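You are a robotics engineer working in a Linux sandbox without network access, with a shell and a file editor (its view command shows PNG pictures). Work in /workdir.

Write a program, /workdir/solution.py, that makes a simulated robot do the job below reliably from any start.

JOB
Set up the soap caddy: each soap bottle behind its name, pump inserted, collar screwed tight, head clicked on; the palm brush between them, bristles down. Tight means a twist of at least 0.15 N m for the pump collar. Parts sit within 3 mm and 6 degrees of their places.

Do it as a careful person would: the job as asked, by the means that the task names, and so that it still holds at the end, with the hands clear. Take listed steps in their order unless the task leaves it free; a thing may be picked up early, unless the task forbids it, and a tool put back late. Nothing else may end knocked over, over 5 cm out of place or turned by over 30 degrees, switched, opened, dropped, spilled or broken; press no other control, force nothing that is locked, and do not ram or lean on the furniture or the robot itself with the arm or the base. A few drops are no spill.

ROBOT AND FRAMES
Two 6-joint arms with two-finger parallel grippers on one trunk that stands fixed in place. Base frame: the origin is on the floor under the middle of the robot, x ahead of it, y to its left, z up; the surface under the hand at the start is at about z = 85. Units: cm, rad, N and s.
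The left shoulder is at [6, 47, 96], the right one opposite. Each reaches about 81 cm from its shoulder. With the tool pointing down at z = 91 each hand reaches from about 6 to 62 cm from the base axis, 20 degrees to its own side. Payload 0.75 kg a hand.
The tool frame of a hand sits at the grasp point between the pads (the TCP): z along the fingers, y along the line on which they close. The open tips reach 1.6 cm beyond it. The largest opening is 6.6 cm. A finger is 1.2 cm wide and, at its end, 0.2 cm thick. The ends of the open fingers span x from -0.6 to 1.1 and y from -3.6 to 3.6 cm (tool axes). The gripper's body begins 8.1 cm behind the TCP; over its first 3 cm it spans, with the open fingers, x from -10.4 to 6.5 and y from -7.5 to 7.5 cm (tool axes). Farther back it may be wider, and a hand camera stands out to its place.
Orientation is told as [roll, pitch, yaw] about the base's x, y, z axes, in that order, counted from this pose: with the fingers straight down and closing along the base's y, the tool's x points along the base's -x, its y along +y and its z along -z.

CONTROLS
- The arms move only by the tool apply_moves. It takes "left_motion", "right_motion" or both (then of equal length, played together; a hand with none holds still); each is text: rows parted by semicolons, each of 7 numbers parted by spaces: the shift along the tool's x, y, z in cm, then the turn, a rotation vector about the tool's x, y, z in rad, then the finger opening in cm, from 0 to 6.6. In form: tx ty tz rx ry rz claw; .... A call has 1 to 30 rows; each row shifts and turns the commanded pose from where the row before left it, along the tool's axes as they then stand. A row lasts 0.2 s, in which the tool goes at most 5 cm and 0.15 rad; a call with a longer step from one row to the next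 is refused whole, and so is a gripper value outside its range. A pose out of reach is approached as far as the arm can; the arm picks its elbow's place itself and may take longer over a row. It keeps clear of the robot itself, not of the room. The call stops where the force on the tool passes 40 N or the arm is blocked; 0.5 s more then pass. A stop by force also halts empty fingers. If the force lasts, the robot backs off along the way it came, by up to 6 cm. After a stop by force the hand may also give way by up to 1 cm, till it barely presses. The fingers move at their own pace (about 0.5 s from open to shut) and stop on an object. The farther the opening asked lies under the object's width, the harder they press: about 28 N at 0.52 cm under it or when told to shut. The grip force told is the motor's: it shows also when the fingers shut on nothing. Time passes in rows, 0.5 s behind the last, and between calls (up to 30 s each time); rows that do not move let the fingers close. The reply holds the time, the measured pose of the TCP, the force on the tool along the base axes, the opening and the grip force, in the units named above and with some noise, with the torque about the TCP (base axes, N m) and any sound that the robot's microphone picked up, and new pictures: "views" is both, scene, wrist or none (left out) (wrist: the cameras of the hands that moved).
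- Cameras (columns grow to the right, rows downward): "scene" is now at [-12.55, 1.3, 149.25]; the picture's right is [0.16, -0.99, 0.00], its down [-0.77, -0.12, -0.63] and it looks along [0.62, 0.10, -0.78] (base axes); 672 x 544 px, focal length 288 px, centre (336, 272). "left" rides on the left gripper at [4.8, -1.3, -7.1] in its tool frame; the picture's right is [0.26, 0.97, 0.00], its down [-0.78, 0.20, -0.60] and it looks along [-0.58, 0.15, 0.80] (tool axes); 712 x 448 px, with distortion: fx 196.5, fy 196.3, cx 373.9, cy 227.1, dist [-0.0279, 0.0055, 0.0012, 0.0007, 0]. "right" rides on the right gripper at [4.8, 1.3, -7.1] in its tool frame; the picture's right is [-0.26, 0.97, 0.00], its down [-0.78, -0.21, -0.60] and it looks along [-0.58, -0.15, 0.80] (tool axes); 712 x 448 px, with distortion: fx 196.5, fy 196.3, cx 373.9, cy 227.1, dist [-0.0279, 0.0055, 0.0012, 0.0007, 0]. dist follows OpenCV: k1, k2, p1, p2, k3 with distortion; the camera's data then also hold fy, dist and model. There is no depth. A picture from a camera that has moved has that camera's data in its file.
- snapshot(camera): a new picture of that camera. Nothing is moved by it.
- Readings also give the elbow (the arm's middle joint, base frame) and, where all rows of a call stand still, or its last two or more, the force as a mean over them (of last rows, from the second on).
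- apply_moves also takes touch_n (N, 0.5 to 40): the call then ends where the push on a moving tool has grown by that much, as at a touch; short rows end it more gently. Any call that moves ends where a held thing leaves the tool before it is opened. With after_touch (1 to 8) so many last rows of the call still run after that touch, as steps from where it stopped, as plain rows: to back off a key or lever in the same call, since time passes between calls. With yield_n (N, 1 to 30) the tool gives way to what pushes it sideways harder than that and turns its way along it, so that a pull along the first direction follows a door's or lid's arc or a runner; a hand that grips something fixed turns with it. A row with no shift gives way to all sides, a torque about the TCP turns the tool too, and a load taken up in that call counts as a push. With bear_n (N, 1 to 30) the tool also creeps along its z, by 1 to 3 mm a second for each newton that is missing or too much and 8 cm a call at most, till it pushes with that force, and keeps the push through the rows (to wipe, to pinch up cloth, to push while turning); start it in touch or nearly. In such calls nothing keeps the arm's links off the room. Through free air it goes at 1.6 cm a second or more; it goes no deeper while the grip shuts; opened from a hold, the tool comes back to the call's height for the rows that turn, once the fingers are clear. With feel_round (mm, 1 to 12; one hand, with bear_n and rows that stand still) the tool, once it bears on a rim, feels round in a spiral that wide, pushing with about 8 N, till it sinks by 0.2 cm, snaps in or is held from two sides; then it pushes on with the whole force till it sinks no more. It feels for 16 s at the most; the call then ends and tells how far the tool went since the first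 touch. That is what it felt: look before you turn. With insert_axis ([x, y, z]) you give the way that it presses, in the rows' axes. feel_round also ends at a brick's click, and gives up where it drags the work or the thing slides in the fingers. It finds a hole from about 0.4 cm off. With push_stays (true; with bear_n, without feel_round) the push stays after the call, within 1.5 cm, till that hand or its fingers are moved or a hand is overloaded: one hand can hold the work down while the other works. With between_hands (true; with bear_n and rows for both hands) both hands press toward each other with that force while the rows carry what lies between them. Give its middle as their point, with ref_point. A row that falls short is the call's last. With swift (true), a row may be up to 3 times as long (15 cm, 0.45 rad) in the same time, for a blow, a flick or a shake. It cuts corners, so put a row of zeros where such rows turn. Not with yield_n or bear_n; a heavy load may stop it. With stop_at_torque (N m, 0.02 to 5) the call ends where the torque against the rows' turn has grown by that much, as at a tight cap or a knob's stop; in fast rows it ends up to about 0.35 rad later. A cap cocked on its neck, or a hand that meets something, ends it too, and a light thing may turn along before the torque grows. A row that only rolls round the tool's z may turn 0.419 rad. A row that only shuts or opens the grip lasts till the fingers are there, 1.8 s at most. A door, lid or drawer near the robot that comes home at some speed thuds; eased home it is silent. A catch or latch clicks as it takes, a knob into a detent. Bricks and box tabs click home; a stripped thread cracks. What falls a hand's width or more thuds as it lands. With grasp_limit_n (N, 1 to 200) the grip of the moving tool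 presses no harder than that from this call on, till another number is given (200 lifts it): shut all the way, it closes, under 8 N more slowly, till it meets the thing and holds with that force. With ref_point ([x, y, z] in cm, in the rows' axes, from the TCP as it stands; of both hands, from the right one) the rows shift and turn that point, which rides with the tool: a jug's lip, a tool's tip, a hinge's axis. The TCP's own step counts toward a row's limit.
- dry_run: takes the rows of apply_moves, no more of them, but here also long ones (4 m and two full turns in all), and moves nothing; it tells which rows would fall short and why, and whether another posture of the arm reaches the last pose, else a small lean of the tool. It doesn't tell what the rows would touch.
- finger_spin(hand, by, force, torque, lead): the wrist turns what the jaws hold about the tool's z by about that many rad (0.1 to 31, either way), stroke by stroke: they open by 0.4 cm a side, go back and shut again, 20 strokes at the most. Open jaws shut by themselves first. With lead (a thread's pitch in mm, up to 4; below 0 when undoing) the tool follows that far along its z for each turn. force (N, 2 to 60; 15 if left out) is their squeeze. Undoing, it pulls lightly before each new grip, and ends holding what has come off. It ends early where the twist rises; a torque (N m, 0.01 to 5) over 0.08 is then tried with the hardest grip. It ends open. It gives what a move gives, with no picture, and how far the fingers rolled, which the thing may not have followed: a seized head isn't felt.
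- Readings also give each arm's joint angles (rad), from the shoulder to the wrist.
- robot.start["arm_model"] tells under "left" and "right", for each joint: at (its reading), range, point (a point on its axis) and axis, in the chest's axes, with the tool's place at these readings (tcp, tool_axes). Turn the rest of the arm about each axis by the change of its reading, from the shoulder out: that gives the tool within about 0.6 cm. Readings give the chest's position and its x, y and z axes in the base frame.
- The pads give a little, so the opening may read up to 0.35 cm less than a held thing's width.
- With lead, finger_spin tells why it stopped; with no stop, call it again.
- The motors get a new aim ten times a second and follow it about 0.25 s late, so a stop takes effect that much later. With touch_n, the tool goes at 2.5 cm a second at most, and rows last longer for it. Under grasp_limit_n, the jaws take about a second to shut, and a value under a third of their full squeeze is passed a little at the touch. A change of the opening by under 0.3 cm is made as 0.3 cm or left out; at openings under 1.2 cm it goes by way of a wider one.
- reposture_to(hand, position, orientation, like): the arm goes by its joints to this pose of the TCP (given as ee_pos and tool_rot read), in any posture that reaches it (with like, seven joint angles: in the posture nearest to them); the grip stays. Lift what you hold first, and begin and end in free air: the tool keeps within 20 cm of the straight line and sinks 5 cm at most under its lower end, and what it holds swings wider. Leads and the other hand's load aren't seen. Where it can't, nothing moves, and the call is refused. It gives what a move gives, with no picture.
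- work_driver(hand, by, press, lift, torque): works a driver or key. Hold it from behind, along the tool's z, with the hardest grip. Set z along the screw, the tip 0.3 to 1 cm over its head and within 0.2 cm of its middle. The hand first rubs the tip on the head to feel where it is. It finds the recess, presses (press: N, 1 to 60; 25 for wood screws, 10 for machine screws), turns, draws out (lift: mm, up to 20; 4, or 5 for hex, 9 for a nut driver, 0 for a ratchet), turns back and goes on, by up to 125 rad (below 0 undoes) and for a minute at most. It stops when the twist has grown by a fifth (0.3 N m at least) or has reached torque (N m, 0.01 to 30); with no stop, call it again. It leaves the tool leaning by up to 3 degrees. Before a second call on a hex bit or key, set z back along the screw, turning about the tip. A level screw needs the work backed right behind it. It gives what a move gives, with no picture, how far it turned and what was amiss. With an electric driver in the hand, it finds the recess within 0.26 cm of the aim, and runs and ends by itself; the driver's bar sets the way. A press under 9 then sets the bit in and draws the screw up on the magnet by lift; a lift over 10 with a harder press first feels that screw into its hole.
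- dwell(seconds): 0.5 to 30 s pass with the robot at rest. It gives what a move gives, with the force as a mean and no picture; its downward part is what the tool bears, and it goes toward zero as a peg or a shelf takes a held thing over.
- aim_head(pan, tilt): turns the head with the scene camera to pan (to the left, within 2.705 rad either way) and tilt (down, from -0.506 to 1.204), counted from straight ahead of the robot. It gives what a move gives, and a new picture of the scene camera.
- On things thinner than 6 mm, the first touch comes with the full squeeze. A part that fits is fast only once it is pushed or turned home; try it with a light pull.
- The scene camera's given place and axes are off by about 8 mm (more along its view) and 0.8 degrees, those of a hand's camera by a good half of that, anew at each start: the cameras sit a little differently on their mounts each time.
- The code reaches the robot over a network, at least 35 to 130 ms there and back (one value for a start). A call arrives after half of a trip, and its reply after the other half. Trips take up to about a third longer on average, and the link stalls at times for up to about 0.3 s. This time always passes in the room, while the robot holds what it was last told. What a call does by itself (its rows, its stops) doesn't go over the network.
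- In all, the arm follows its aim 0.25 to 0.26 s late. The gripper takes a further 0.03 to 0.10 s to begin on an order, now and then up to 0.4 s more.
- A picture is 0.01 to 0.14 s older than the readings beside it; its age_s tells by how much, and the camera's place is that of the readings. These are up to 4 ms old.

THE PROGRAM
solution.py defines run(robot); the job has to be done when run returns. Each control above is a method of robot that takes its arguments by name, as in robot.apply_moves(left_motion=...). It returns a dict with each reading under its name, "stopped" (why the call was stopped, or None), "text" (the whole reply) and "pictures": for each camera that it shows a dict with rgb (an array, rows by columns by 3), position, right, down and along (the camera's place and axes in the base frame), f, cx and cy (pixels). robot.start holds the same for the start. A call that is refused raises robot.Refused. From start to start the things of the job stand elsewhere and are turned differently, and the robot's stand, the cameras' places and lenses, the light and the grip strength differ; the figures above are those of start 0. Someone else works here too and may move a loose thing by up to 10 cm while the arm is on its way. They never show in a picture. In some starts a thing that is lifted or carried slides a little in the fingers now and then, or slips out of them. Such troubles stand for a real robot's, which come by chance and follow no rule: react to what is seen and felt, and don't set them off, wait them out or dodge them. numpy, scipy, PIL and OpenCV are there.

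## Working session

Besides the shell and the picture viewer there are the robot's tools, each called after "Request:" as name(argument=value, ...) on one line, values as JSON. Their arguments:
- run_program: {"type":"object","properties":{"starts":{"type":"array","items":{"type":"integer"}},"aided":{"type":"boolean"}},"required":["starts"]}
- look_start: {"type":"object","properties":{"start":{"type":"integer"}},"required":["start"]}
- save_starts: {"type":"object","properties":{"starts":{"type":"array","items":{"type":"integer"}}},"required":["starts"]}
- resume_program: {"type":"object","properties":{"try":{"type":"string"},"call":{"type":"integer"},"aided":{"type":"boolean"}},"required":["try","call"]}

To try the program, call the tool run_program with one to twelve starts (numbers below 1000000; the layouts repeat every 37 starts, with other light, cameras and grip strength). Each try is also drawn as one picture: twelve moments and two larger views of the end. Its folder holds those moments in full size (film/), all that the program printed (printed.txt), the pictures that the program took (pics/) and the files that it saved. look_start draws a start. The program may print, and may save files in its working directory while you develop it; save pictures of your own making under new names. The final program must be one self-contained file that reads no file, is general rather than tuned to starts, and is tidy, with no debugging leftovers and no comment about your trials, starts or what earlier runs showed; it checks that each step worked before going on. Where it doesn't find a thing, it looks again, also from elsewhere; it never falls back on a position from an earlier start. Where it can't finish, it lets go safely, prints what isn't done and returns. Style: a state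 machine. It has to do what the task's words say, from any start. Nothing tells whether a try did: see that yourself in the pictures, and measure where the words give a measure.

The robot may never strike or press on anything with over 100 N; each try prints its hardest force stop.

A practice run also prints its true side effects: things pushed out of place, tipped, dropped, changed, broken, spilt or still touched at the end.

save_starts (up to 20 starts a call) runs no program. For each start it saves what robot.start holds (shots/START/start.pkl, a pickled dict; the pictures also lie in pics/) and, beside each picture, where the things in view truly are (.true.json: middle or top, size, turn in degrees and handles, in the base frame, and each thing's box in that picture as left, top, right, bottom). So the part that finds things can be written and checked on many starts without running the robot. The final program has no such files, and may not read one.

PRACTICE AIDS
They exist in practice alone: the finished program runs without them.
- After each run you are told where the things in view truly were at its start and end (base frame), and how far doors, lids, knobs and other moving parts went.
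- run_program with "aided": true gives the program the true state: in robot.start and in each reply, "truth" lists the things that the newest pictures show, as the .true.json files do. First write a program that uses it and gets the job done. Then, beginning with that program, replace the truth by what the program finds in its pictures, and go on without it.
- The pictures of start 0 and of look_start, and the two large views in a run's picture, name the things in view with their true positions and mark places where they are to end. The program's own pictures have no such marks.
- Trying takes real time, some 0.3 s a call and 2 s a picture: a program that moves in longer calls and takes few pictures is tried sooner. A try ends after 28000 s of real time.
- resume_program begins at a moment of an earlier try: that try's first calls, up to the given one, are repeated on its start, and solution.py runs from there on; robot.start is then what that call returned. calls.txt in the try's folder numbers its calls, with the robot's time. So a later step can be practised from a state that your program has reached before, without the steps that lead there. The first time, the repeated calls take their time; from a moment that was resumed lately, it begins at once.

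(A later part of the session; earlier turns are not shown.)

```bash
cd /workdir; cat src/d_calib.py src/e_plan.py | head -c 29000
```

```text
# ---------------------------------------------------------------- calibration

ERROR_SPREAD = np.r_[[0.02, 0.015, 0.015, 0.04, 0.04, 0.04], [1.0] * 3, [0.4, 0.4, 0.7], [0.008] * 3]


def rough_match(view, caddy, spread):
    """Match the caddy's outline to edges by one turn of the camera. Returns points, edge pixels and normals."""
    slope = slope_of(view.tint(WHITE), 2.0) * view.free[..., None]
    outline = caddy.outline(view, step=0.6)
    normals, local = view.outline(*outline)[1], view.local(outline[0])
    angles, sight = np.arange(-spread, spread + 1e-6, 0.012), unit(view.local(caddy.middle()))
    swings = Rotation.from_rotvec([(a, b, 0) for a, b in product(angles, angles)]).as_matrix()
    pixels = view.pixels(local @ np.vstack([turn(roll * sight) @ swings for roll in np.linspace(-0.6, 0.6, 9) * spread]))
    falls = np.clip(-(sample(slope, pixels) * normals).sum(-1), -10, 60)
    best = np.argmax(falls.sum(1))
    good = falls[best] > 15
    return outline[0][good], pixels[best, good], normals[good]


def lock_on_caddy(view, caddy):
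    """Turn and shift a view's camera till the caddy's outline lies on its edges. Returns the share that fits."""
    origin, prior, matches, share = view.position, np.diag([2.0] * 3 + [100.0] * 3), rough_match(view, caddy, 0.04), 0.0
    for reach in (20, 5, 4, 3, 2, 2):
        misfit, gradient = misfit_of(view, *matches)
        jacobian = -np.c_[gradient, cross(matches[0] - view.position, gradient)]
        weighted = jacobian.T * robust_weights(misfit, reach / 3)
        step = -np.linalg.solve(weighted @ jacobian + prior, weighted @ misfit + prior @ np.r_[view.position - origin, 0, 0, 0])
        view.position, view.axes = view.position + step[:3], turn(step[3:]) @ view.axes
        matches, seen = match_edges(view, caddy, (), min(reach, 4), 18)
        share = (np.abs(misfit_of(view, *matches)[0]) < 1).sum() / max(seen, 70)
    return share


def error_jacobian(arm, joints, points, gradient):
    """How the misfit of points that stand in the room changes with the arm's errors."""
    (_, axes, pivots, hinges), camera = arm.true_chain(joints), arm.camera_pose(joints)[0]
    by_joints = np.stack([(cross(hinge, points - pivot) * gradient).sum(1) for pivot, hinge in zip(pivots, hinges)], 1)
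    return -np.c_[by_joints, gradient, gradient @ axes, cross(points - camera, gradient) @ axes]


def telling_postures(arm, postures, marks, count):
    """The postures whose views of the marks tell most about the arm's errors, in an order that keeps the ways short."""
    lessons = []
    for joints in postures:
        points = marks[in_view(arm, joints, marks)]
        sights = points - arm.camera_pose(joints)[0]
        across = (np.eye(3) - unit(sights)[:, :, None] * unit(sights)[:, None]) / np.linalg.norm(sights, axis=1)[:, None, None]
        jacobian = 100 * error_jacobian(arm, joints, np.repeat(points, 3, 0), across.reshape(-1, 3))
        lessons.append(jacobian.T @ jacobian / len(marks))
    lessons, known, chosen = np.array(lessons), np.diag(ERROR_SPREAD ** -2.0), []
    for _ in range(min(count, len(postures))):
        gains = np.linalg.slogdet(known + lessons)[1]
        gains[chosen] = -np.inf
        chosen.append(int(np.argmax(gains)))
        known = known + lessons[chosen[-1]]
    ordered = [max(chosen, key=lambda k: in_view(arm, postures[k], marks).sum())]
    while len(ordered) < len(chosen):
        ordered.append(min(set(chosen) - set(ordered), key=lambda k: np.abs(postures[k] - postures[ordered[-1]]).max()))
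    return postures[ordered]


class Calibration:
    """Finds both arms' errors and the caddy's place from hand-camera views of the caddy."""

    def __init__(self, arms, caddy, views):
        self.arms, self.caddy, self.first_caddy, self.views = arms, caddy, caddy.moved(), views
        # For each arm its errors and the bias of its camera's edges; then the caddy's shift and turn.
        self.state, self.spread = np.zeros(35), np.r_[ERROR_SPREAD, 0.3, ERROR_SPREAD, 0.3, 1.5, 1.5, 0.03]
        self.apply()

    def apply(self):
        self.arms[0].errors, self.arms[1].errors = self.state[:15], self.state[16:31]
        self.caddy.place(self.first_caddy.foot + np.r_[self.state[32:34], 0], about_z(self.state[34]) @ self.first_caddy.axes)
        for view in self.views:
            view.position, view.axes = view.arm.camera_pose(view.joints)

    def solve(self):
        """Match roughly, then ever more closely. Returns the views that agree in the end."""
        for spread in (0.2, 0.06):
            self.adjust([rough_match(view, self.caddy, spread) for view in self.views], (40, 20, 10, 5, 3))
        for reach in (8, 6, 4, 3, 2, 2, 2):
            matches = [match_edges(view, self.caddy, (), reach, 18)[0] for view in self.views]
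            shares = self.adjust(matches, (reach / 3,) * 2)
        return [view for view, share in zip(self.views, shares) if share > 0.75]

    def adjust(self, matches, scales):
        """Gauss-Newton steps over all views. Returns for each view the share of its edges that fit."""
        matches = [(self.caddy.local(points), edges, normals) for points, edges, normals in matches]
        for scale in scales:
            normal, pull, shares = np.diag(self.spread ** -2.0), self.state / self.spread ** 2, []
            for view, (points, edges, normals) in zip(self.views, matches):
                first, points = 16 * self.arms.index(view.arm), self.caddy.at(points)
                misfit, gradient = misfit_of(view, points, edges, normals)
                misfit, jacobian = misfit + self.state[first + 15], np.zeros((len(points), 35))
                jacobian[:, first:first + 16] = np.c_[error_jacobian(view.arm, view.joints, points, gradient), np.ones(len(points))]
                jacobian[:, 32:] = np.c_[gradient[:, :2], cross(points - self.caddy.foot, gradient)[:, 2]]
                weighted = jacobian.T * robust_weights(misfit, scale) * 2.0 / max(1.0, scale) ** 2
                normal, pull = normal + weighted @ jacobian, pull + weighted @ misfit
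                shares.append((np.abs(misfit) < 1).sum() / max(len(misfit), 40))
            self.state = self.state - np.linalg.solve(normal, pull)
            self.apply()
        return shares


# ---------------------------------------------------------------- planning

HAND_BOXES = np.array([[(-0.5, 0, -8.5), (3.5, 7.5, 1.2)], [(4.75, 0, -8.2), (1.75, 2.5, 1.3)],
                       [(-6.7, 0, -11.6), (3.7, 2.2, 1.9)], [(0, 0, -15), (3, 3, 5.3)]])
NEAR_LIMIT, FAR_LIMIT = 32.0, 69.0
BACK_OFF = 8.0
SPINS = np.radians(np.arange(-180, 180, 10))
LEANS = (0.0, 0.25, 0.45, 0.65, 0.85, 1.05, 1.25, 1.45, 1.65)
FALLEN_LEANS = [way * lean for lean in np.arange(0.25, 2.7, 0.2) for way in (1, -1)]


class Grip(NamedTuple):
    """Where and how the fingers take a part."""
    height: float   # of the gripped point on the part's axis
    pad: tuple      # where that point lies in the tool's axes
    width: float    # the opening read while the part is held
    opening: float  # the opening with which the fingers come and go
    lean: float     # the best angle between the tool and the part's axis; None to pinch the part's end faces

    def hold(self, lean):
        axes = leaning(0, lean) if self.lean else about(0, np.sign(lean) * np.pi / 2)
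        return Hold(self, self.height * UP - axes @ self.pad, axes)

    def leans(self, fallen):
        """The leans that are worth trying, each with its cost."""
        if not self.lean:
            return [(0.0, 1), (0.0, -1)]
        return [(1.5 * abs(abs(lean) - self.lean), lean) for lean in (FALLEN_LEANS if fallen else LEANS)]


class Hold(NamedTuple):
    """The pose of the TCP, and the direction of the held thing's top, in the axes of that thing or of its spot."""
    grip: Grip
    point: np.ndarray
    axes: np.ndarray
    top: np.ndarray = UP

    def spun(self, angles):
        return Hold(self.grip, *(about_z(angles) @ part for part in self[1:]))

    def tipped(self, angle):
        """The axes of the held thing when it is tipped about the line on which the fingers close."""
        return turn(-angle * np.sign(self.axes[2, 0]) * self.axes[:, 1])

    def laid(self, axes, shape):
        """The hold as seen from a spot on which the thing rests with these axes."""
        origin = np.r_[axes[:2, 2] * shape.height / 2, (shape.skin @ axes[2]).min()]
        return Hold(self.grip, axes @ self.point - origin, axes @ self.axes, axes[:, 2])

    def tool_on(self, thing):
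        return thing.at(self.point), thing.axes @ self.axes

    def thing_at(self, point, axes):
        return point - axes @ self.axes.T @ self.point, axes @ self.axes.T


BOTTLE_GRIP = Grip(7.2, (0.35, 0, 0.2), 5.0, OPEN, 0.55)
COLLAR_GRIP = Grip(1.25, (0.3, 0, 0.8), 3.3, 5.0, 0.35)
FALLEN_BOTTLE_GRIPS = [Grip(height, (0.35, 0, 0.4), 5.0, OPEN, 1.05) for height in (7.0, 4.5, 2.0)] + [
    Grip(10.8, (0.3, 0, 0.6), 2.5, 4.2, 1.05)]
# The first grip of a part is the one with which it can be seated.
GRIPS = {
    "dish bottle": [BOTTLE_GRIP],
    "hand bottle": [BOTTLE_GRIP],
    "insert": [Grip(10.9, (0.3, 0, 0.7), 0.8, 3.2, 0.5)],
    "collar": [COLLAR_GRIP],
    "head": [Grip(1.4, (0.3, 0, 0.7), 2.3, 4.2, 0.35)],
    "brush": [Grip(6.1, (0.3, 0, 0.5), 3.1, 5.0, 0.8)],
    "fallen dish bottle": FALLEN_BOTTLE_GRIPS,
    "fallen hand bottle": FALLEN_BOTTLE_GRIPS,
    "fallen insert": [Grip(10.6, (0.3, 0, 0.9), 0.9, 2.6, 0.85), Grip(7.0, (0.3, 0, 0.9), 1.3, 2.8, 1.55),
                      Grip(3.5, (0.3, 0, 1.2), 0.6, 2.2, 1.55)],
    "fallen collar": [Grip(0.9, (0.3, 0, 0.9), 3.3, 4.8, 0.85), Grip(0.9, (0.3, 0, 1.2), 1.7, 3.2, None)],
    # A fallen head is turned over between the tip of its spout and its back.
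    "fallen head": [Grip(1.55, (0.3, side, 0.9), 4.6, 6.2, 0.85) for side in (1.2, -1.2)] + [Grip(1.1, (0.3, 0, 0.9), 2.1, 3.6, None)],
    "fallen brush": [Grip(6.1, (0.3, 0, 0.6), 3.1, 4.8, 1.05), Grip(2.8, (0.3, 0, 0.5), 4.3, 6.0, 1.25)],
}
# How far a part sinks once it has begun to enter its seat.
DEPTH = {"dish bottle": 2.2, "hand bottle": 2.2, "insert": 8.5, "collar": 4.2, "head": 1.3, "brush": 2.2}


class Approach(NamedTuple):
    """A way to a thing: the arm, its hold before the spin about the thing's axis, and the way back."""
    cost: float
    arm: Arm
    hold: Hold
    spin: float
    away: np.ndarray

    def spun_hold(self):
        return self.hold.spun(self.spin)

    def tool_on(self, thing, back=0.0):
        point, axes = self.spun_hold().tool_on(thing)
        return point + back * self.away, axes


def finger_points(opening):
    sections = [section for near, far, count in zip(FINGER, FINGER[1:], (4, 2, 1, 1, 2))
                for section in np.linspace(near, far, count, endpoint=False)]
    corners = np.array([finger_corners(section, opening, side) for section in sections for side in (-1, 1)])
    return np.concatenate([corners, (corners[:, :2] + corners[:, 2:]) / 2], 1).reshape(-1, 3)


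def arm_cloud(arm, joints, opening, load=NOTHING):
    """Points on the hand, its load and the forearm, and the room that each of them needs."""
    fingers, body = finger_points(opening), np.vstack([box_points(middle, half, 3.0) for middle, half in HAND_BOXES])
    point, axes, pivots, _ = arm.true_chain(joints)
    hand = point[..., None, :] + np.vstack([fingers, body, load]) @ inverse(axes)
    forearm = np.linspace(pivots[..., 3, :], pivots[..., 2, :], 8, axis=-2)
    return np.concatenate([hand, forearm], -2), np.repeat([0.15, 0.7, 0.3, 4.5], [len(fingers), len(body), len(load), 8])


def clearance(arm, joints, opening, obstacles, load=NOTHING, partner=None):
    """Spare room, up to 2 cm, between an arm and the counter, the obstacles and the other arm."""
    cloud, needs = arm_cloud(arm, joints, opening, load)
    distances = np.minimum(cloud[..., 2] - COUNTER + 0.6 * (needs < 0.2), needs + 2)
    for thing in obstacles:
        distances = np.minimum(distances, thing.distance(cloud, needs + 2))
    other, other_needs = partner or arm_cloud(arm.partner, arm.partner.joints, arm.partner.gap)
    near = ((cloud > other.min(0) - 12) & (cloud < other.max(0) + 12)).all(-1)
    gaps, nearest = cKDTree(other).query(cloud[near])
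    distances[near] = np.minimum(distances[near], gaps - 1.8 * other_needs[nearest] - 0.2)
    return (distances - needs).min(-1)


def crowding(room):
    return np.where(room > 0, 3 * ramp(room, 1.2, 0) ** 2, np.inf)


def path_strain(arm, paths):
    """The worst strain along each path; infinite where the wrist would have to flip."""
    smooth = (np.abs(np.diff(paths, axis=-2)).max((-1, -2)) < 0.9) & (np.ptp(np.sign(paths[..., 4]), axis=-1) == 0)
    return np.where(smooth, arm.strain(paths).max(-1), np.inf)


def in_view(arm, joints, points):
    """Which of the points the hand's camera would see past the fingers and their load."""
    position, axes = arm.camera_pose(joints)
    local = (points - position[..., None, :]) @ axes
    return (sample(arm.lens.free, arm.lens.pixels(local)) > 0.99) & (local[..., 2] > 3)


def plan_approach(arm, thing, hold, obstacles, rise, picking):
    """The best way for a hand to come to a thing, or leave it, while the thing can rise straight up."""
    (points, axes), grip = hold.spun(SPINS).tool_on(thing), hold.grip
    best = Approach(np.inf, arm, hold, 0.0, UP)
    for aways in (-axes[..., 2], np.tile(UP, (len(SPINS), 1))):
        shifts = np.stack([BACK_OFF * aways, 0.4 * BACK_OFF * aways, 0 * aways] + [0 * aways + k * rise * UP for k in (0.5, 1)], 1)
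        paths = arm.solve(points[:, None] + shifts, np.repeat(axes[:, None], 5, 1))
        costs = path_strain(arm, paths) + 0.6 * np.abs(paths[:, 2, 3]) + 0.3 * (paths[:, 2, 5] / np.pi) ** 2
        # What is laid down is easier to take again with its top toward the robot.
        costs += 5 * ramp(hold.spun(SPINS).top[:, 0], 0.0, 0.8)
        if picking:
            position, camera = arm.camera_pose(paths[:, :2])
            sight = np.einsum("nki,nkij->nkj", thing.on_axis(grip.height) - position, camera)
            costs += 3 * ramp((sight[..., 1] / sight[..., 2]).min(1), -0.7, -1.0)
            shut = finger_points(grip.width + 1.2) @ inverse(axes) + points[:, None]
            costs += 3 * ramp(thing.distance(shut, 1.0).min(1), 0.2, -0.2)
        if picking and thing.kind == "head" and grip.lean:
            spout = axes[..., 1] @ thing.axes[:, 0]
            costs += crowding(30 * (-spout * np.sign(grip.pad[1]) - 0.96) if grip.pad[1] else 2 * (0.7 - np.abs(spout)))
        hopeful = np.flatnonzero(costs < min(best.cost, 50))
        if len(hopeful):
            room = clearance(arm, paths[hopeful], grip.opening, obstacles).min(1)
            if picking:
                room = np.minimum(room, 3 * clearance(arm, paths[hopeful, :3], grip.opening, thing.family()).min(1))
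            costs = costs[hopeful] + crowding(room)
            if costs.min() < best.cost:
                k = hopeful[np.argmin(costs)]
                best = Approach(float(costs.min()), arm, hold, SPINS[k], aways[k])
    return best


def plan_picks(arms, part, grips, obstacles, rise):
    """For each hand and hold, the hold's cost and a function that works out the best approach to the part."""
    holds = sorted(((cost, grip.hold(lean)) for grip in grips for cost, lean in grip.leans(part.fallen)), key=lambda entry: entry[0])
    return [(cost, cache(partial(plan_approach, arm, part, hold, obstacles, rise, True))) for cost, hold in holds for arm in arms]


def plan_transfer(picks, goal, obstacles, rise, lay=lambda hold: hold):
    """The best of the picks that also lets the same hand put the part at the goal, laid there in a given way."""
    best = Approach(np.inf, None, None, 0.0, UP)
    for cost, pick in picks:
        if cost < best.cost:
            cost += pick().cost
        if cost < best.cost:
            cost += plan_approach(pick().arm, goal, lay(pick().spun_hold()), obstacles, rise, False).cost
        if cost < best.cost:
            best = pick()._replace(cost=cost)
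    return best


def plan_route(arm, goal, obstacles, load=NOTHING):
    """A joint path to the goal, by way of raised postures where the straight one is crowded."""
    def detours(joints):
        point, axes = arm.pose(joints)
        inward = unit((arm.shoulder - point) * [1, 1, 0])
        shifts = np.array([up * UP + back * inward for up, back in ((5, 0), (10, 0), (6, 7), (16, 0), (13, 10), (22, 14))])
        if len(load):
            shifts[:, 0] = np.maximum(shifts[:, 0], min(0, NEAR_LIMIT - point[0]))
        postures = arm.postures(point + shifts, np.tile(axes, (len(shifts), 1, 1)), joints)
        return [joints] + [posture for posture in postures if np.isfinite(arm.strain(posture))]

    routes = [np.array([arm.joints, first, second, goal]) for first, second in product(detours(arm.joints), detours(goal))]
    routes.sort(key=lambda route: np.linalg.norm(np.diff(arm.pose(route)[0], axis=0), axis=1).sum())
    best, best_room = None, -np.inf
    for route in routes:
        path = np.vstack([arm.sweep(a, b) for a, b in zip(route, route[1:]) if np.any(a != b)] or [goal])
        steps = np.vstack([arm.joints, path])
        steps = np.insert(steps, range(1, len(steps)), (steps[1:] + steps[:-1]) / 2, axis=0)
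        points, room = arm.pose(steps)[0], clearance(arm, steps, max(arm.gap, arm.opening), obstacles, load)
        room = np.minimum(room, max(FAR_LIMIT, points[0, 0], points[-1, 0]) + 2 - points[:, 0])
        needed = np.min([room[end] + 0.25 * np.linalg.norm(points - points[end], axis=1) for end in (0, -1)], 0)
        spare = (room - np.minimum(needed, 1.9)).min()
        if spare > best_room:
            best, best_room = path, spare
        if spare > -0.2:
            break
    if best_room < -1.2 or clearance(arm, goal, arm.opening, obstacles, load) < -0.6:
        arm.mishaps.append(goal)
        raise Setback("there is no clear route")
    return best


def plan_views_near(arm, point, axes, tilts, marks, obstacles, load):
    """Two postures near a pose, tilted by one of the tilts, from which the camera best fixes the place of the marks."""
    ahead = unit(cross(axes[:, 1], UP))
    frame = np.array([ahead, cross(UP, ahead), UP])
    grid = np.array(list(product((3, 0, -4, -8, -13), (-7, -3.5, 0, 3.5, 7), (0, 3, 7, 11), tilts)))
    tilted = Rotation.from_rotvec(grid[:, 3:] * frame[1]).as_matrix() @ axes
    postures = arm.postures(point + grid[:, :3] @ frame, tilted)
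    shares = in_view(arm, postures, marks).mean(-1)
    usable = (arm.strain(postures) < 4) & (shares > 0.3)
    if len(load):
        usable &= arm.pose(postures)[0][:, 0] > min(NEAR_LIMIT, point[0] - 1)
    usable[usable] = clearance(arm, postures[usable], arm.gap, obstacles, load) > 0.8
    if not usable.any():
        raise Setback("the seat cannot be seen from nearby")
    postures, shares, offsets = postures[usable], shares[usable], np.linalg.norm(grid[usable] * [1, 1, 1, 15], axis=1)
    sights = marks.mean(0) - arm.camera_pose(postures)[0]
    across = np.eye(3) - unit(sights)[:, :, None] * unit(sights)[:, None]
    knowledge = across * (shares ** 2 / np.maximum((sights ** 2).sum(1), 100))[:, None, None]
    doubt = np.linalg.inv(knowledge[:, None] + knowledge + np.diag([1e-5, 1e-5, 4e-4]))
    burdens = 0.025 * offsets + 0.06 * arm.strain(postures)
    costs = np.sqrt(doubt[..., 0, 0] + doubt[..., 1, 1]) * (1 + burdens[:, None] + burdens)
    pair = sorted(set(np.unravel_index(np.argmin(costs), costs.shape)), key=lambda k: -offsets[k])
    return postures[pair]


def lookouts(arm, marks, obstacles, floor, seed=0):
    """Random postures above a floor from which the camera sees most of the marks, and how much of them."""
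    random, count = np.random.default_rng(seed), 6000
    points = marks.mean(0) * [1, 1, 0] + random.uniform([-24, -18, floor], [16, 18, floor + 9], (count, 3))
    axes = leaning(arm.heading_to(points) + random.uniform(-0.8, 0.8, count), random.uniform(0, 1.1, count),
                   random.choice([0, 1, 2], count) * random.uniform(-1.6, 1.6, count))
    postures = arm.postures(points, axes)
    postures = postures[(arm.strain(postures) < 1.0) & (points[:, 0] > 20) & (np.abs(postures[:, 3]) < 1.3)]
    shares = in_view(arm, postures, marks).mean(-1)
    ample = np.flatnonzero(shares > 0.8 * shares.max(initial=0))[:400]
    postures, shares = postures[ample], shares[ample]
    cloud, needs = arm_cloud(arm, postures, OPEN)
    safe = (cloud[..., 2] - needs > floor - 3).all(1) & (cloud[..., 0] < FAR_LIMIT + 2).all(1) & (shares > 0)
    safe &= clearance(arm, postures, OPEN, obstacles) > 1.9
    return postures[safe], shares[safe]


def spread_out(arm, postures, spot, count):
    """Of the postures, the one that looks most steeply at a spot, and others that see it from far apart."""
    sights = unit(arm.camera_pose(postures)[0] - spot)
    chosen = [np.argmax(sights[:, 2])]
    while len(chosen) < count:
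        chosen.append(np.argmin((sights @ sights[chosen].T).max(1) + (sights[:, 2] < 0.7)))
    return postures[np.unique(chosen)]


def lookout_behind(arm, marks, outward, obstacles):
    """A posture from which the camera sees marks on a face that is turned away from the robot, or None."""
    random, count = np.random.default_rng(0), 4000
    cameras = marks.mean(0) + np.outer(random.uniform(5, 15, count), outward) + random.uniform([0, -9, 14], [0, 9, 22], (count, 3))
    axes = leaning(arm.heading_to(cameras) + random.uniform(-0.7, 0.7, count), random.uniform(0, 1.1, count),
                   random.uniform(-3.0, 3.0, count))
    postures = arm.postures(cameras - axes @ arm.mount()[0], axes)
    merit = in_view(arm, postures, marks).mean(-1) * (unit(cameras - marks.mean(0)) @ outward) * (arm.strain(postures) < 2)
    for k in np.argsort(-merit)[:300]:
        cloud, needs = arm_cloud(arm, postures[k], OPEN)
        low, far = (cloud[:, 2] - needs).min() < COUNTER + 11, cloud[:, 0].max() > FAR_LIMIT + 1
        if merit[k] > 0.15 and not low and not far and clearance(arm, postures[k], OPEN, obstacles) > 1.9:
            return postures[k]
    return None


class Twist(NamedTuple):
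    """How one hand holds a bottle while the other turns its collar, from a first spin to a last."""
    cost: float
    brace: Approach
    turner: Approach
    last_spin: float


def plan_strokes(arm, collar, obstacles, partner):
    """The best approach for turning a collar clockwise beside the other hand, and the spin at which a stroke ends."""
    opening, best = COLLAR_GRIP.opening, (Approach(np.inf, arm, None, 0.0, UP), 0.0)
    spins = arm.heading_to(collar.foot) + np.radians(np.arange(100, -101, -5))
    for lean in (0.0, 0.3, 0.55, 0.8, 1.0, 1.2):
        hold = COLLAR_GRIP.hold(lean)
        points, axes = hold.spun(spins).tool_on(collar)
        postures = arm.postures(points, axes)
        costs = arm.strain(postures) + np.where(np.abs(postures[:, 3]) < 1.45, 0, np.inf)
        hopeful = costs < 3.5
        room = clearance(arm, postures[hopeful], opening, obstacles, partner=partner)
        costs[hopeful], costs[~hopeful] = costs[hopeful] + crowding(room), np.inf
        jumps = np.abs(np.diff(postures, axis=0)).max(1) > 0.3
        for first in np.flatnonzero(np.isfinite(costs)):
            spans = range(first + 6, min(first + 33, len(spins)))
            cost, last = min(((costs[first:k + 1].max() + 45 / (k - first) + 0.5 * lean, k)
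                              for k in spans if not jumps[first:k].any()), default=(np.inf, 0))
            if cost < best[0].cost:
                away = -axes[first, :, 2]
                ways = arm.solve(points[first] + np.outer([0, 3, 6], away), np.tile(axes[first], (3, 1, 1)), postures[first])
                if np.isfinite(path_strain(arm, ways)) and clearance(arm, ways, opening, obstacles, partner=partner).min() > 0:
                    best = Approach(cost, arm, hold, spins[first], away), spins[last]
    return best


def plan_twist(arms, bottle, collar, obstacles):
    """The best way for one hand to hold a bottle from the side while the other screws its collar on."""
    best, upright = Twist(np.inf, None, None, 0.0), Thing(bottle.kind, bottle.foot)
    bare = [thing for thing in obstacles if thing.kind != "collar" or thing not in bottle.family()]
    for arm, lean in product(arms, (1.1, 1.25, 1.4)):
        hold, options = BOTTLE_GRIP.hold(lean), []
        spins = arm.heading_to(bottle.foot) + np.radians(np.arange(-70, 71, 14))
        for spin, point, axes in zip(spins, *hold.spun(spins).tool_on(upright)):
            path = arm.solve(point - np.outer([7, 3.5, 0], axes[:, 2]), np.tile(axes, (3, 1, 1)))
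            cost = 0.6 * float(path_strain(arm, path))
            if cost < best.cost:
                cost += float(crowding(clearance(arm, path, OPEN, [t for t in obstacles if t is not bottle]).min()))
                options.append((Approach(cost, arm, hold, spin, -axes[:, 2]), path[-1]))
        for brace, posture in sorted(options, key=lambda option: option[0].cost)[:4]:
            if brace.cost + 1.4 < best.cost:
                partner = arm_cloud(arm, posture, BOTTLE_GRIP.width)
                turner, last_spin = plan_strokes(arm.partner, collar, bare, partner)
                if brace.cost + turner.cost < best.cost:
                    best = Twist(brace.cost + turner.cost, brace, turner, last_spin)
    return best
```

```bash
cd /workdir; cat src/d_calib.py src/e_plan.py | tail -c +29001; cat src/f_scene.py
```

```text
# ---------------------------------------------------------------- what is on the counter

STOCK = {"caddy": 1, "stand": 1, "dish bottle": 1, "hand bottle": 1, "brush": 1, "collar": 2, "head": 2, "insert": 2,
         "scrubber": 1}
WORK_MIDDLE, WORK_EXTENT = np.array([51.5, 8.0, COUNTER]), (24.5, 53.0)
UPRIGHT_YAWS = {"caddy": range(40, 141, 5), "stand": range(0, 180, 10), "head": range(0, 360, 20),
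                "scrubber": range(0, 180, 10)}
LEAST_SCORE = {"caddy": 0.6, "stand": 0.45, "dish bottle": 0.45, "hand bottle": 0.35, "brush": 0.35,
               "collar": 0.6, "head": 0.62, "insert": 0.55, "scrubber": 0.4}
# The ways in which a part comes to rest when it falls: how far it is tipped, and how it is rolled about its axis.
RESTING = {"dish bottle": [(0, 0), (90, 0)], "hand bottle": [(0, 0), (90, 0)], "brush": [(0, 0), (95, 0), (180, 0)],
           "insert": [(84, 0), (105, 0), (66, 0)], "collar": [(0, 0), (90, 0), (180, 0)],
           "head": [(0, 0), (90, 77), (90, -77), (180, 0)]}
STAND_HOLES = [(-2.8, 0, 0.9), (2.8, 0, 0.9)]
ANYHOW = (0.6, 0.6, 0.3, 0.06, 0.06, 0.15)
ON_COUNTER = (0.8, 0.8, 0.08, 0, 0, 0.15)
IN_SEAT = (0.25, 0.25, 0.08, 0.004, 0.004, 0)
IN_FINGERS = (0.1, 0.03, 0.25, 0.02, 0.1, 0.04)
SWUNG = (0.25, 0.25, 0.25, 0.05, 0.1, 0.05)
GOOD_SHARE = 0.42


def upright_poses(kind, spot):
    return [Thing(kind, spot, about_z(np.radians(yaw))) for yaw in UPRIGHT_YAWS.get(kind, [0])]


def resting_poses(kind, spot):
    """For each way of resting, the poses in which a fallen thing may lie over a spot."""
    for tip, roll in np.radians(RESTING[kind]):
        yaws = np.radians(range(0, 360, 12)) if np.sin(tip) > 0.1 or kind == "head" else [0.0]
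        poses = [Thing(kind, spot, about_z(yaw) @ about_y(tip) @ about_z(roll), True) for yaw in yaws]
        yield [pose.moved(np.r_[(spot - pose.middle())[:2], spot[2] - pose.at(pose.shape.skin)[:, 2].min()]) for pose in poses]


def askew_poses(seat):
    """The poses in which an insert may hang askew in a hole of its stand."""
    insert = Thing("insert", seat.foot() + 2.8 * UP, fallen=True)
    return [insert.moved(rotation=about_z(yaw) @ about_y(tip), pivot=5.7)
            for yaw in np.radians(range(0, 360, 15)) for tip in (0.2, 0.32, 0.44, 0.56)]


class Place(NamedTuple):
    """Where a part's foot goes: a point of the thing that takes it, or a spot on the counter with the part's axes there."""
    base: Thing
    point: np.ndarray
    attitude: np.ndarray = np.eye(3)

    def foot(self):
        return self.base.at(self.point) if self.base else self.point


class Scene:
    """The things that rest on the counter, what they carry, the thing in a hand, and parts that have to be sought."""

    def __init__(self):
        self.loose, self.held, self.missing = [], None, []

    def things(self, without=None):
        left_out = without.family() if without else []
        return [thing for root in self.loose for thing in root.family() if thing not in left_out]

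    def all_of(self, kind):
        roots = self.loose + self.missing + ([self.held] if self.held else [])
        return [thing for root in roots for thing in root.family() if thing.kind == kind]

    def one(self, kind):
        return next(iter(self.all_of(kind)), None)

    def lineage(self, thing):
        """The things that carry a thing, from the counter up, and the thing itself."""
        return [carrier for carrier in self.things() if thing in carrier.family()]

    def remove(self, thing):
        carriers = self.lineage(thing)
        (carriers[-2].carries if len(carriers) > 1 else self.loose).remove(thing)

    def lose(self, part):
        """Note that a part has to be sought, starting from where it was last."""
        if part is self.held:
            self.held = None
        else:
            self.remove(part)
        self.missing.append(part)
        part.set_aside, part.unseen = False, 0

    def regain(self, part, pose, seats):
        """Note where a missing part is. It has fallen unless it stands in one of the seats or on the counter."""
        part.place(pose.foot, pose.axes)
        self.missing.remove(part)
        for seat in seats:
            if norm(part.foot - seat.foot()) < 1.0 and part.tilt() < 0.2:
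                return seat.base.take(part, seat.point)
        part.fallen = bool(part.tilt() > 0.2 or part.foot[2] > COUNTER + 1)
        if not part.fallen:
            part.straighten(part.foot)
        self.loose.append(part)

    def others(self, thing):
        return [other for other in self.things() if other is not thing]

    def match(self, thing, view, radius):
        """Search round a thing's place. Returns the best score, the pose there, and how much of it should show."""
        wide = radius > 5
        free = uncovered(view, self.things(thing) if wide else self.others(thing))
        expected = (sample(free, view.project(thing.outline(view)[0])) > 0.5).mean()
        if thing.kind == "head":
            turns = np.radians(range(-180, 180, 20))
        elif len(thing.shape.boxes) or thing.tilt() > 0.5:
            turns = np.radians(range(-48, 49, 6) if wide else range(-12, 13, 4))
        else:
            turns = [0.0]
        found = search(view, free, [thing.moved(rotation=about_z(angle)) for angle in turns], (radius, radius))
        return (*(found[0] if found else (0.0, thing)), expected)

    def discover(self, kind, view, spot, extent):
        """Add the things of a kind that stand upright in a view and are not known yet. Inserts come with their stand."""
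        missing = STOCK[kind] - len(self.all_of(kind))
        if missing <= 0 or kind == "insert":
            return
        found = [thing for score, thing in search(view, uncovered(view, self.things()), upright_poses(kind, spot), extent)
                 if score > LEAST_SCORE[kind] and self.plausible(thing)]
        self.loose += found[:missing]
        if found and kind == "stand":
            for hole in STAND_HOLES[:STOCK["insert"] - len(self.all_of("insert"))]:
                found[0].take(Thing("insert", hole), hole)

    def plausible(self, thing):
        skin = thing.at(thing.shape.skin)
        return all(other.distance(skin, 0.0).min() > -0.9 for other in self.things(thing))

    def take_stock(self, view):
        """Bring the known things up to date from a wide view, and add those that are missing."""
        for thing in sorted(self.loose, key=lambda thing: list(STOCK).index(thing.kind)):
            score, _, expected = self.match(thing, view, 1.6)
            if not thing.fallen and expected > 0.3 and score < 0.75 * expected * LEAST_SCORE[thing.kind]:
                score, pose, _ = self.match(thing, view, 12.0)
                if score > LEAST_SCORE[thing.kind] * (0.7 if thing.carries else 1.0):
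                    thing.place(pose.foot, pose.axes)
                elif expected > 0.8 and not thing.carries and thing.kind != "caddy":
                    self.loose.remove(thing)
        for kind in STOCK:
            self.discover(kind, view, WORK_MIDDLE, WORK_EXTENT)

    def guesses(self, kind, view, spot, extent, ledge=None):
        """Scored poses in which a part may have come to rest round a spot, on the counter or on top of a ledge."""
        free, spot = uncovered(view, self.others(ledge)), np.r_[spot[:2], COUNTER]
        if ledge:
            top = ledge.at(ledge.shape.skin[ledge.shape.skin[:, 2] > ledge.shape.height - 0.1])
            free *= view.cover(np.vstack([top + shift for shift in circle(2.0, 3.0, np.arange(6.0))] + [top]), 2)
            spot[2] = top[0, 2]
        return [found for trials in resting_poses(kind, spot) for found in search(view, free, trials, extent)[:3]]

    def identify(self, part, views, spot, extent, seats):
        """The pose of a missing part round a spot, or in one of the seats, that the views bear out best, and how well."""
        others = self.things()
        ledges = [thing for thing in self.loose if thing.kind in ("caddy", "stand")
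                  and norm((thing.foot - spot)[:2]) < thing.shape.radius + extent]
        poses = [pose for view, ledge in product(views, [None] + ledges)
                 for _, pose in self.guesses(part.kind, view, spot, (extent, extent), ledge)]
        poses += [pose for seat in seats if seat.base in ledges and part.kind == "insert" for pose in askew_poses(seat)]
        poses.sort(key=lambda pose: -support(pose, views, others))
        poses = [fit(pose, views, others, ANYHOW)[1] for pose in poses[:12]]
        poses += [fit(pose.moved(rotation=turn(np.pi * pose.axes[:, 0])), views, others, ANYHOW)[1] for pose in poses[:4]]
        poses = [pose for pose in poses if self.plausible(pose)]
        poses += [fit(pose, views, others, IN_SEAT)[1] for seat in seats for pose in upright_poses(part.kind, seat.foot())]

        def score(pose):
            perched = pose.fallen and pose.at(pose.shape.skin)[:, 2].min() > COUNTER + 2
            return support(pose, views, others) + 0.03 * pose.axes[:, 2] @ part.axes[:, 2] - 0.1 * perched
        return max(((score(pose), pose) for pose in poses), key=first_item, default=(0.0, part))

    def refine(self, thing, view):
        """Mend a thing's place a little by one more close view."""
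        share, pose = fit(thing, [view], self.others(thing), (0.08, 0.08, 0.02, 0, 0, 0.002), reaches=(5, 3, 2, 2))
        if share > GOOD_SHARE:
            thing.place(pose.foot, pose.axes)

    def best_fit(self, thing, views, spread):
        """Fit a thing to the edges that lie close to its outline, and to those that lie farther off."""
        return max((fit(thing, views, self.others(thing), spread, reaches=narrowing(first)) for first in (6, 18)), key=first_item)

    def locate(self, thing, views):
        """Fit a thing, and those that carry it, to close views. Returns whether it is there."""
        root, *carried = self.lineage(thing)
        share, pose = self.best_fit(root, views, ON_COUNTER)
        for radius, recent, enough in ((2.5, views, 0.7), (2.5, views[-1:], GOOD_SHARE), (12.0, views[-1:], GOOD_SHARE)):
            if share < enough:
                score, start, expected = self.match(root, views[-1], radius)
                if score > 0.2 and (expected > 0.3 or root is thing):
                    other_share, other_pose = fit(start, recent, self.things(root), ON_COUNTER, reaches=narrowing(9))
                    if other_share > max(share + 0.08, GOOD_SHARE if radius < 5 else 0.6):
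                        share, pose = other_share, other_pose
        for member, inner in zip([root] + carried, carried + [None]):
            if share > GOOD_SHARE * 0.8:
                member.place(pose.foot, pose.axes)
            if inner:
                share, pose = self.best_fit(inner, views, IN_SEAT)
        thing.unseen = 0 if share > GOOD_SHARE * 0.8 else thing.unseen + 1
        return not thing.unseen

    def free_spots(self, view, room, near):
        """Spots on the counter with bare room around them: first those that are roomy and near a point, well apart."""
        spots = np.array(list(product(np.arange(33, 56, 1.5), np.arange(-30, 41, 1.5), [COUNTER])))
        discs = spots[:, None] + np.vstack([circle(0, radius, np.linspace(0, 6.2, 20)) for radius in np.linspace(0.8, room, 4)])
        rooms = cKDTree(np.vstack([thing.at(thing.shape.skin)[:, :2] for thing in self.things()])).query(spots[:, :2])[0]
        bare, chosen = (sample(view.colour, view.project(discs)).max((1, 2)) < 105) & (rooms > room), []
        for spot in spots[bare][np.argsort((np.linalg.norm(spots[:, :2] - near, axis=1) - 4 * np.minimum(rooms, 10))[bare])]:
            if all(norm(spot - other) > 4 for other in chosen):
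                chosen.append(spot)
        return chosen


HOLE_SPACING = 7.5
NAMES_READ = 0.12


def name_evidence(view, caddy, others):
    """Above zero if the green name shows at the caddy's +x end or the orange one at its -x end, below if swapped."""
    eye, evidence = caddy.local(view.position), 0.0
    face, ratio = np.sign(eye[1]) * 3.5, np.log((view.colour[..., 0] + 4) / (view.colour[..., 1] + 4))
    free = uncovered(view, [other for other in others if norm(other.middle() - view.position) < norm(caddy.foot - view.position) + 5])
    for end in (1, -1):
        patch = view.project(caddy.at([[end * x, face, z] for x in np.arange(4.0, 10.6, 0.1) for z in np.linspace(1.0, 2.0, 5)]))
        lettered, seen = np.repeat(np.abs(np.arange(4.0, 10.6, 0.1) - HOLE_SPACING) < 2.1, 5), sample(free, patch) > 0.99
        facing = unit(eye - [end * HOLE_SPACING, face, 1.5])[1] * np.sign(face)
        if facing > 0.25 and seen[lettered].mean() > 0.6 and seen[~lettered].mean() > 0.3:
            tinge = sample(ratio, patch)[seen & lettered].mean() - np.median(sample(ratio, patch)[seen & ~lettered])
            evidence -= end * np.sign(tinge) * np.clip(abs(tinge) - 0.03, 0, 0.15)
    return evidence
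```

```bash
cd /workdir; sed -n 1,380p src/g_job.py
```

```text
# ---------------------------------------------------------------- the job

BOTTLES = ("dish bottle", "hand bottle")
CADDY_FLOOR = 0.8
# How high the foot of a seated part lies over the foot of the insert or bottle that takes it.
SEAT_HEIGHT = {"insert": 3.1, "collar": 7.9, "head": 10.8}
# How nearly a part has to be over its seat, and how far above its place it may stop and still be in it.
SEATING, LOOSE_FIT = {"collar": (0.07, 1.3), "head": (0.07, 1.15)}, (0.13, 0.8)
THREAD_TRAVEL, THREAD_TURN = 0.6, 4 * np.pi
CLICK_TRAVEL = 0.6
CLICK_PUSHES = (15, 20, 25, 30, 35)
GIVE = 0.9
TWIST_WANTED = 0.28
MOST_SETBACKS, MOST_MISSES = 8, 4
STANDING, LYING, STEEP = (0.0, 0.2), (1.57, 1.8), 0.8
WITHIN_REACH = np.array([39.0, 0.0])
HOPEFUL, CONVINCING = 0.3, 0.4


class State(Enum):
    FIND_CADDY = auto()
    CALIBRATE = auto()
    READ_NAMES = auto()
    SURVEY = auto()
    CHOOSE = auto()
    SEEK = auto()
    PLAN = auto()
    PICK = auto()
    CARRY = auto()
    GAUGE = auto()
    SEAT = auto()
    LET_GO = auto()
    BRACE = auto()
    SCREW = auto()
    CLICK = auto()
    RECOVER = auto()
    FINISH = auto()
    DONE = auto()


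class Step(NamedTuple):
    action: str
    kind: str
    bottle: str = ""

    def __str__(self):
        return f"{self.action} the {self.kind}" + (f" of the {self.bottle}" if self.bottle not in ("", self.kind) else "")


def collar_on(bottle, share=1.0):
    """A collar that is screwed on to a bottle by a share of its thread."""
    return Thing("collar", bottle.foot + (SEAT_HEIGHT["insert"] + SEAT_HEIGHT["collar"] - share * THREAD_TRAVEL) * UP)


class Job:
    """The state machine. Each state has a method of its name, which returns the next state."""

    def __init__(self, robot):
        self.robot, self.scene = robot, Scene()
        self.arms = left, right = Arm(robot, "left"), Arm(robot, "right")
        left.partner, right.partner = right, left
        self.head_camera = self.overview = None
        self.holes, self.steps, self.step, self.setbacks = {}, [], None, Counter()
        # The part in transfer, its place, the way to either, its hold, and its likeness while that hold is known.
        self.part = self.place = self.way = self.hold = self.likeness = self.twist = None

    def run(self, state=State.FIND_CADDY):
        while state is not State.DONE:
            try:
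                state = getattr(self, state.name.lower())()
            except (Setback, self.robot.Refused) as setback:
                print(f"Setback in {state.name}: {setback}")
                self.setbacks[self.step] += 1
                state = State.FINISH if self.setbacks[self.step] > MOST_SETBACKS + 4 else State.RECOVER

    # Knowledge

    def base_of(self, step):
        """The thing that takes the step's part, if it is ready for it."""
        if step.kind not in SEAT_HEIGHT:
            return self.scene.one("caddy")
        bottle = self.scene.one(step.bottle)
        return bottle and bottle.part(step.bottle if step.kind == "insert" else "insert")

    def seated(self, step):
        """The part that sits in the step's seat, if there is one."""
        base, point, _ = self.seat_of(step)
        return base and base.part_at(point)

    def is_done(self, step):
        part = self.seated(step)
        return bool(part) and part.kind == step.kind and (step.action == "seat" or part.fast)

    def seat_of(self, step):
        if step.kind in SEAT_HEIGHT:
            return Place(self.base_of(step), SEAT_HEIGHT[step.kind] * UP)
        return Place(self.base_of(step), np.array([self.holes[step.kind], 0, CADDY_FLOOR]))

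    def goal(self):
        """The part, upright where it is to be put."""
        return Thing(self.part.kind, self.place.foot())

    def free_seats(self, kinds):
        """The empty places that take parts of these kinds."""
        seats = [self.seat_of(step) for step in self.steps if step.action == "seat" and step.kind in kinds]
        seats += [Place(stand, hole) for stand in self.scene.all_of("stand") for hole in STAND_HOLES if "insert" in kinds]
        return [seat for seat in seats if seat.base in self.scene.things() and not seat.base.part_at(seat.point)]

    def final_hold(self):
        """The hold as seen from the part's place. If it is not known, the fingers go down to just over the counter."""
        if not self.likeness:
            return Hold(self.hold.grip, 2.8 * UP, leaning(0, 0.5))
        return self.hold.laid(self.place.attitude, self.part.shape)

    def entry_depth(self):
        if not self.likeness:
            return self.part.shape.height
        return DEPTH[self.part.kind] if self.place.base else 0.0

    def rise_of(self, part):
        seated = part not in self.scene.loose or (part.kind == "insert" and part.tilt() < STEEP)
        return DEPTH[part.kind] + 1.5 if seated else 3.0

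    # Motion

    def load_of(self, arm):
        """Points on what the hand carries, in its own axes."""
        if not self.scene.held or arm is not self.way.arm:
            return NOTHING
        point, axes = self.hold.tool_on(self.scene.held)
        return (np.vstack([thing.at(thing.shape.skin) for thing in self.scene.held.family()]) - point) @ axes

    def go(self, arm, posture):
        obstacles, load = self.scene.things(), self.load_of(arm)
        if self.scene.held and not len(load):
            obstacles.append(self.scene.held)
        with suppress(Shortfall):
            return arm.travel(plan_route(arm, posture, obstacles, load))
        arm.travel(plan_route(arm, posture, obstacles, load))

    def park(self, arm):
        """Take an empty hand out of the way."""
        point = np.array([33.0, 42.0 * arm.side, 116.0])
        if norm(arm.pose()[0] - point) > 3 and not len(self.load_of(arm)):
            self.go(arm, arm.postures(point, leaning(arm.heading_to(point), 0.3)))

    def back_away(self, arm, away, distance=6.0):
        point, axes = arm.pose()
        arm.follow(arm.line(point + distance * away, axes, step=1.5))

    def lower(self, arm, point, axes):
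        """Lower the tool in short steps till something holds it up. Returns how far above the point that is."""
        arm.anchor()
        level = arm.pose()[0][2]
        while level > point[2] - GIVE and arm.pose()[0][2] - level < GIVE:
            level = max(level - 0.7, point[2] - GIVE - 0.01)
            arm.follow(arm.line(np.r_[point[:2], level], axes, arm.goal, 0.35), rest=1, touching=True)
        return arm.pose()[0][2] - point[2]

    def press(self, arm):
        """Bear down harder and harder till a snap is heard."""
        for push in CLICK_PUSHES:
            if "snap" not in arm.heard:
                point, axes = arm.pose()
                arm.follow(arm.line(point, axes, arm.goal).repeat(2, 0), rest=2, touching=True, push=push)
        return "snap" in arm.heard

    # Seeing

    def head_view(self):
        view = View(self.robot.snapshot(camera="scene")["pictures"]["scene"])
        view.position, view.axes = self.head_camera or (view.position, view.axes)
        for arm in self.arms:
            cloud, needs = arm_cloud(arm, arm.joints, arm.gap, self.load_of(arm))
            view.free[view.cover(cloud[needs < 1], 3) | view.cover(cloud[needs > 1], 20)] = 0
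        return view

    def look(self, arm):
        """A hand's view; what the hand holds is checked in it and then struck from it."""
        view = arm.look()
        if len(self.load_of(arm)):
            self.check_hold(arm, view)
            view.free = uncovered(view, self.scene.held.family())
        return view

    def check_hold(self, arm, view):
        """Make sure that the part is still in the hand, and find its new pose if it has slid."""
        part, (point, axes) = self.scene.held, arm.pose()
        if arm.gap < SHUT:
            raise Setback(f"the {part.kind} is no longer in the hand")
        part.place(*self.hold.thing_at(point, axes))
        if not self.likeness:
            return
        pivot, held = self.hold.grip.height, self.likeness
        frame = np.c_[cross(axes[:, 1], UP), axes[:, 1], UP]
        held.place(part.foot, part.axes)
        results = [(fit(held, [view], (), np.zeros(6), reaches=(2,))[0] + 0.18, held)]
        for sunk, swing in product((0.0, 0.4, 0.9), (0.0, -0.15, 0.15)) if results[0][0] < 1 else ():
            start = held.moved(-sunk * UP, turn(swing * axes[:, 1]), pivot)
            share, pose = fit(start, [view], (), IN_FINGERS, frame, pivot, narrowing(9))
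            results.append((share - 0.6 * norm(turn_vector(pose.axes @ held.axes.T)), pose))
        share, pose = max(results, key=lambda result: result[0])
        if share < 0.45 or abs(arm.gap - self.hold.grip.width) > 0.7:
            self.likeness = None
            raise Setback(f"the {part.kind} has slid far in the fingers")
        part.place(pose.foot, pose.axes)
        self.hold = Hold(self.hold.grip, part.local(point), part.axes.T @ axes)

    def watch(self, arm, thing, point, axes):
        """Fix a thing's place from two postures near a pose. Returns the views, or None if it is not there."""
        skin, views = thing.shape.skin, []
        marks = thing.at(skin[(skin[:, 2] > thing.shape.height - 3.4) | thing.fallen])
        tilts = (0.0, 0.3) if self.scene.held and self.part.kind in BOTTLES else (0.0, 0.33, 0.66)
        for posture in plan_views_near(arm, point, axes, tilts, marks, self.scene.things(), self.load_of(arm)):
            self.go(arm, posture)
            views.append(self.look(arm))
            before = thing.middle()
            found = self.scene.locate(thing, views)
            if found and norm(thing.middle() - before) > 2.5:
                return views[-1:]
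        return views if found else None

    # States: getting ready

    def find_caddy(self):
        for arm in self.arms:
            arm.opening = OPEN
            self.park(arm)
        for spot in ((45, 8), (50, 25), (50, -10)):
            offset = np.r_[spot, COUNTER] - self.robot.start["pictures"]["scene"]["position"]
            reply = self.robot.aim_head(pan=float(np.arctan2(offset[1], offset[0])), tilt=float(np.arcsin(-unit(offset)[2])))
            self.scene, self.head_camera = Scene(), None
            self.scene.take_stock(View(reply["pictures"]["scene"]))
            if self.scene.one("caddy"):
                return State.CALIBRATE
        raise Setback("the caddy is not in sight")

    def calibrate(self):
        caddy = self.scene.one("caddy")
        marks, views = caddy.at(box_points(*caddy.shape.boxes[0], 4.0)), []
        for arm in self.arms:
            postures, _ = lookouts(arm, marks, self.scene.things(), COUNTER + 19, self.setbacks[None])
            for posture in telling_postures(arm, postures, marks, 9):
                self.go(arm, posture)
                views.append(arm.look())
            self.park(arm)
        self.name_views = Calibration(self.arms, caddy, views).solve()
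        if min(sum(view.arm is arm for view in self.name_views) for arm in self.arms) < 7:
            for arm in self.arms:
                arm.errors = np.zeros(15)
            raise Setback("the views of the caddy do not agree")
        view = self.head_view()
        if lock_on_caddy(view, caddy) < 0.5:
            raise Setback("the caddy is not where the hands saw it")
        self.head_camera = view.position, view.axes
        self.scene.loose = [caddy]
        self.scene.take_stock(view)
        return State.READ_NAMES

    def read_names(self):
        caddy = self.scene.one("caddy")
        votes = [name_evidence(view, caddy, self.scene.others(caddy)) for view in self.name_views]
        far_side = np.sign(caddy.axes[0, 1]) * 3.5
        for arm, end in product(self.arms, (HOLE_SPACING, -HOLE_SPACING)):
            if abs(np.sum(votes)) < NAMES_READ:
                marks = caddy.at([[end + x, far_side, 1.5] for x in np.linspace(-2.5, 2.5, 9)])
                posture = lookout_behind(arm, marks, np.sign(far_side) * caddy.axes[:, 1], self.scene.things())
                if posture is not None:
                    self.park(arm.partner)
                    self.go(arm, posture)
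                    view = arm.look()
                    self.scene.locate(caddy, [view])
                    votes.append(name_evidence(view, caddy, self.scene.others(caddy)))
        if abs(np.sum(votes)) < NAMES_READ:
            raise Setback("the names on the caddy cannot be read")
        dish_end = np.sign(np.sum(votes)) * HOLE_SPACING
        self.holes = {"dish bottle": dish_end, "hand bottle": -dish_end, "brush": 0.0}
        bottles = sorted(BOTTLES, key=lambda kind: -caddy.at([self.holes[kind], 0, 0])[1])
        for bottle in bottles:
            self.steps += [Step("seat", bottle, bottle), Step("seat", "insert", bottle),
                           Step("seat", "collar", bottle), Step("tighten", "collar", bottle)]
        self.steps += [Step(action, "head", bottle) for bottle in bottles for action in ("seat", "click")]
        self.steps.append(Step("seat", "brush"))
        return State.SURVEY

    def survey(self):
        for arm in self.arms:
            self.park(arm)
        self.overview = self.head_view()
        self.scene.take_stock(self.overview)
        return State.CARRY if self.scene.held else State.CHOOSE

    # States: deciding

    def open_steps(self):
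        """The steps that can be taken, in order. A bottle that was taken out for its collar waits for that."""
        blocked = set()
        for step in self.steps:
            bottle = self.scene.one(step.bottle)
            waits = (step.kind == step.bottle and bottle and bottle.set_aside
                     and not any(self.given_up(other) for other in self.steps if other.bottle == step.bottle)
                     and not self.is_done(Step("tighten", "collar", step.bottle)))
            if self.is_done(step) or waits:
                continue
            if self.given_up(step) or (step.bottle in blocked and step.kind != step.bottle):
                blocked.add(step.bottle)
            else:
                yield step

    def given_up(self, step):
        return self.setbacks[step] >= MOST_SETBACKS

    def choose(self):
        self.step = next(self.open_steps(), None)
        if self.step is None:
            return State.FINISH
        for thing in reversed(self.scene.things()):
            if thing.unseen >= MOST_MISSES and thing.kind != "caddy":
                self.scene.lose(thing)
        if self.scene.missing:
            return State.SEEK
        if self.step.action == "click":
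            return State.CLICK
        if self.step.kind == "collar":
            bottle = self.scene.one(self.step.bottle)
            self.twist = plan_twist(self.arms, bottle, collar_on(bottle), self.scene.things())
            if self.twist.cost > (50 if bottle.set_aside else 10.5):
                return self.set_aside(bottle)
            if self.step.action == "tighten":
                return State.BRACE
        return State.PLAN

    def spare_parts(self):
        in_use = [self.seated(step) for step in self.steps if self.is_done(step)]
        return [part for part in self.scene.all_of(self.step.kind) if part not in in_use]

    def plan(self):
        parts = [part for part in self.spare_parts() if part.fallen] or self.spare_parts()
        if not parts:
            self.scene.missing.append(Thing(self.step.kind, WORK_MIDDLE))
            return State.SEEK
        if parts[0].fallen and self.step.kind != "insert":
            return self.turn_over(parts[0])
        way, part = min(((self.way_to_seat(part, self.scene.things(part), self.rise_of(part)), part) for part in parts),
                        key=lambda entry: entry[0].cost + 0.02 * norm(entry[1].foot - self.seat_of(self.step).foot()))
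        if way.cost < 9:
            return self.begin(part, way, self.seat_of(self.step))
        if part.fallen:
            return self.turn_over(part)
        return self.set_aside(self.scene.one(self.step.bottle) if part.kind == "insert" else part)

    def begin(self, part, way, place):
        self.part, self.way, self.place = part, way, place
        return State.PICK

    def way_to_seat(self, part, obstacles, rise):
        picks = plan_picks(self.arms, part, part.entry_in(GRIPS)[:1], obstacles, rise)
        return plan_transfer(picks, Thing(part.kind, self.seat_of(self.step).foot()), obstacles, DEPTH[part.kind] + 1.5)

    def set_aside(self, part):
        """Plan to put a part on a free spot, or a bottle into the other hole, from where the step can be done."""
        obstacles, best = self.scene.things(part), (np.inf, None, None)
        picks = plan_picks(self.arms, part, GRIPS[part.kind], obstacles, self.rise_of(part))
        places = self.free_seats(BOTTLES) if part.kind in BOTTLES and part.kind != self.step.kind else []
        places += [Place(None, spot) for spot in self.scene.free_spots(self.overview, 4.5, WITHIN_REACH)[:20]]
        for place in places:
            moved = Thing(part.kind, place.foot())
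            if part.kind == self.step.kind:
                onward = self.way_to_seat(moved, obstacles, 3.0)
            else:
                onward = plan_twist(self.arms, moved, collar_on(moved), obstacles + [moved])
            if onward.cost < best[0]:
                way = plan_transfer(picks, moved, obstacles, DEPTH[part.kind] + 1.5 if place.base else 2.0)
                best = min(best, (way.cost + onward.cost, way, place), key=lambda entry: entry[0])
            if best[0] < 6:
                break
        if best[1] is None:
            raise Setback(f"no hand can bring the {part.kind} to where it is needed")
```

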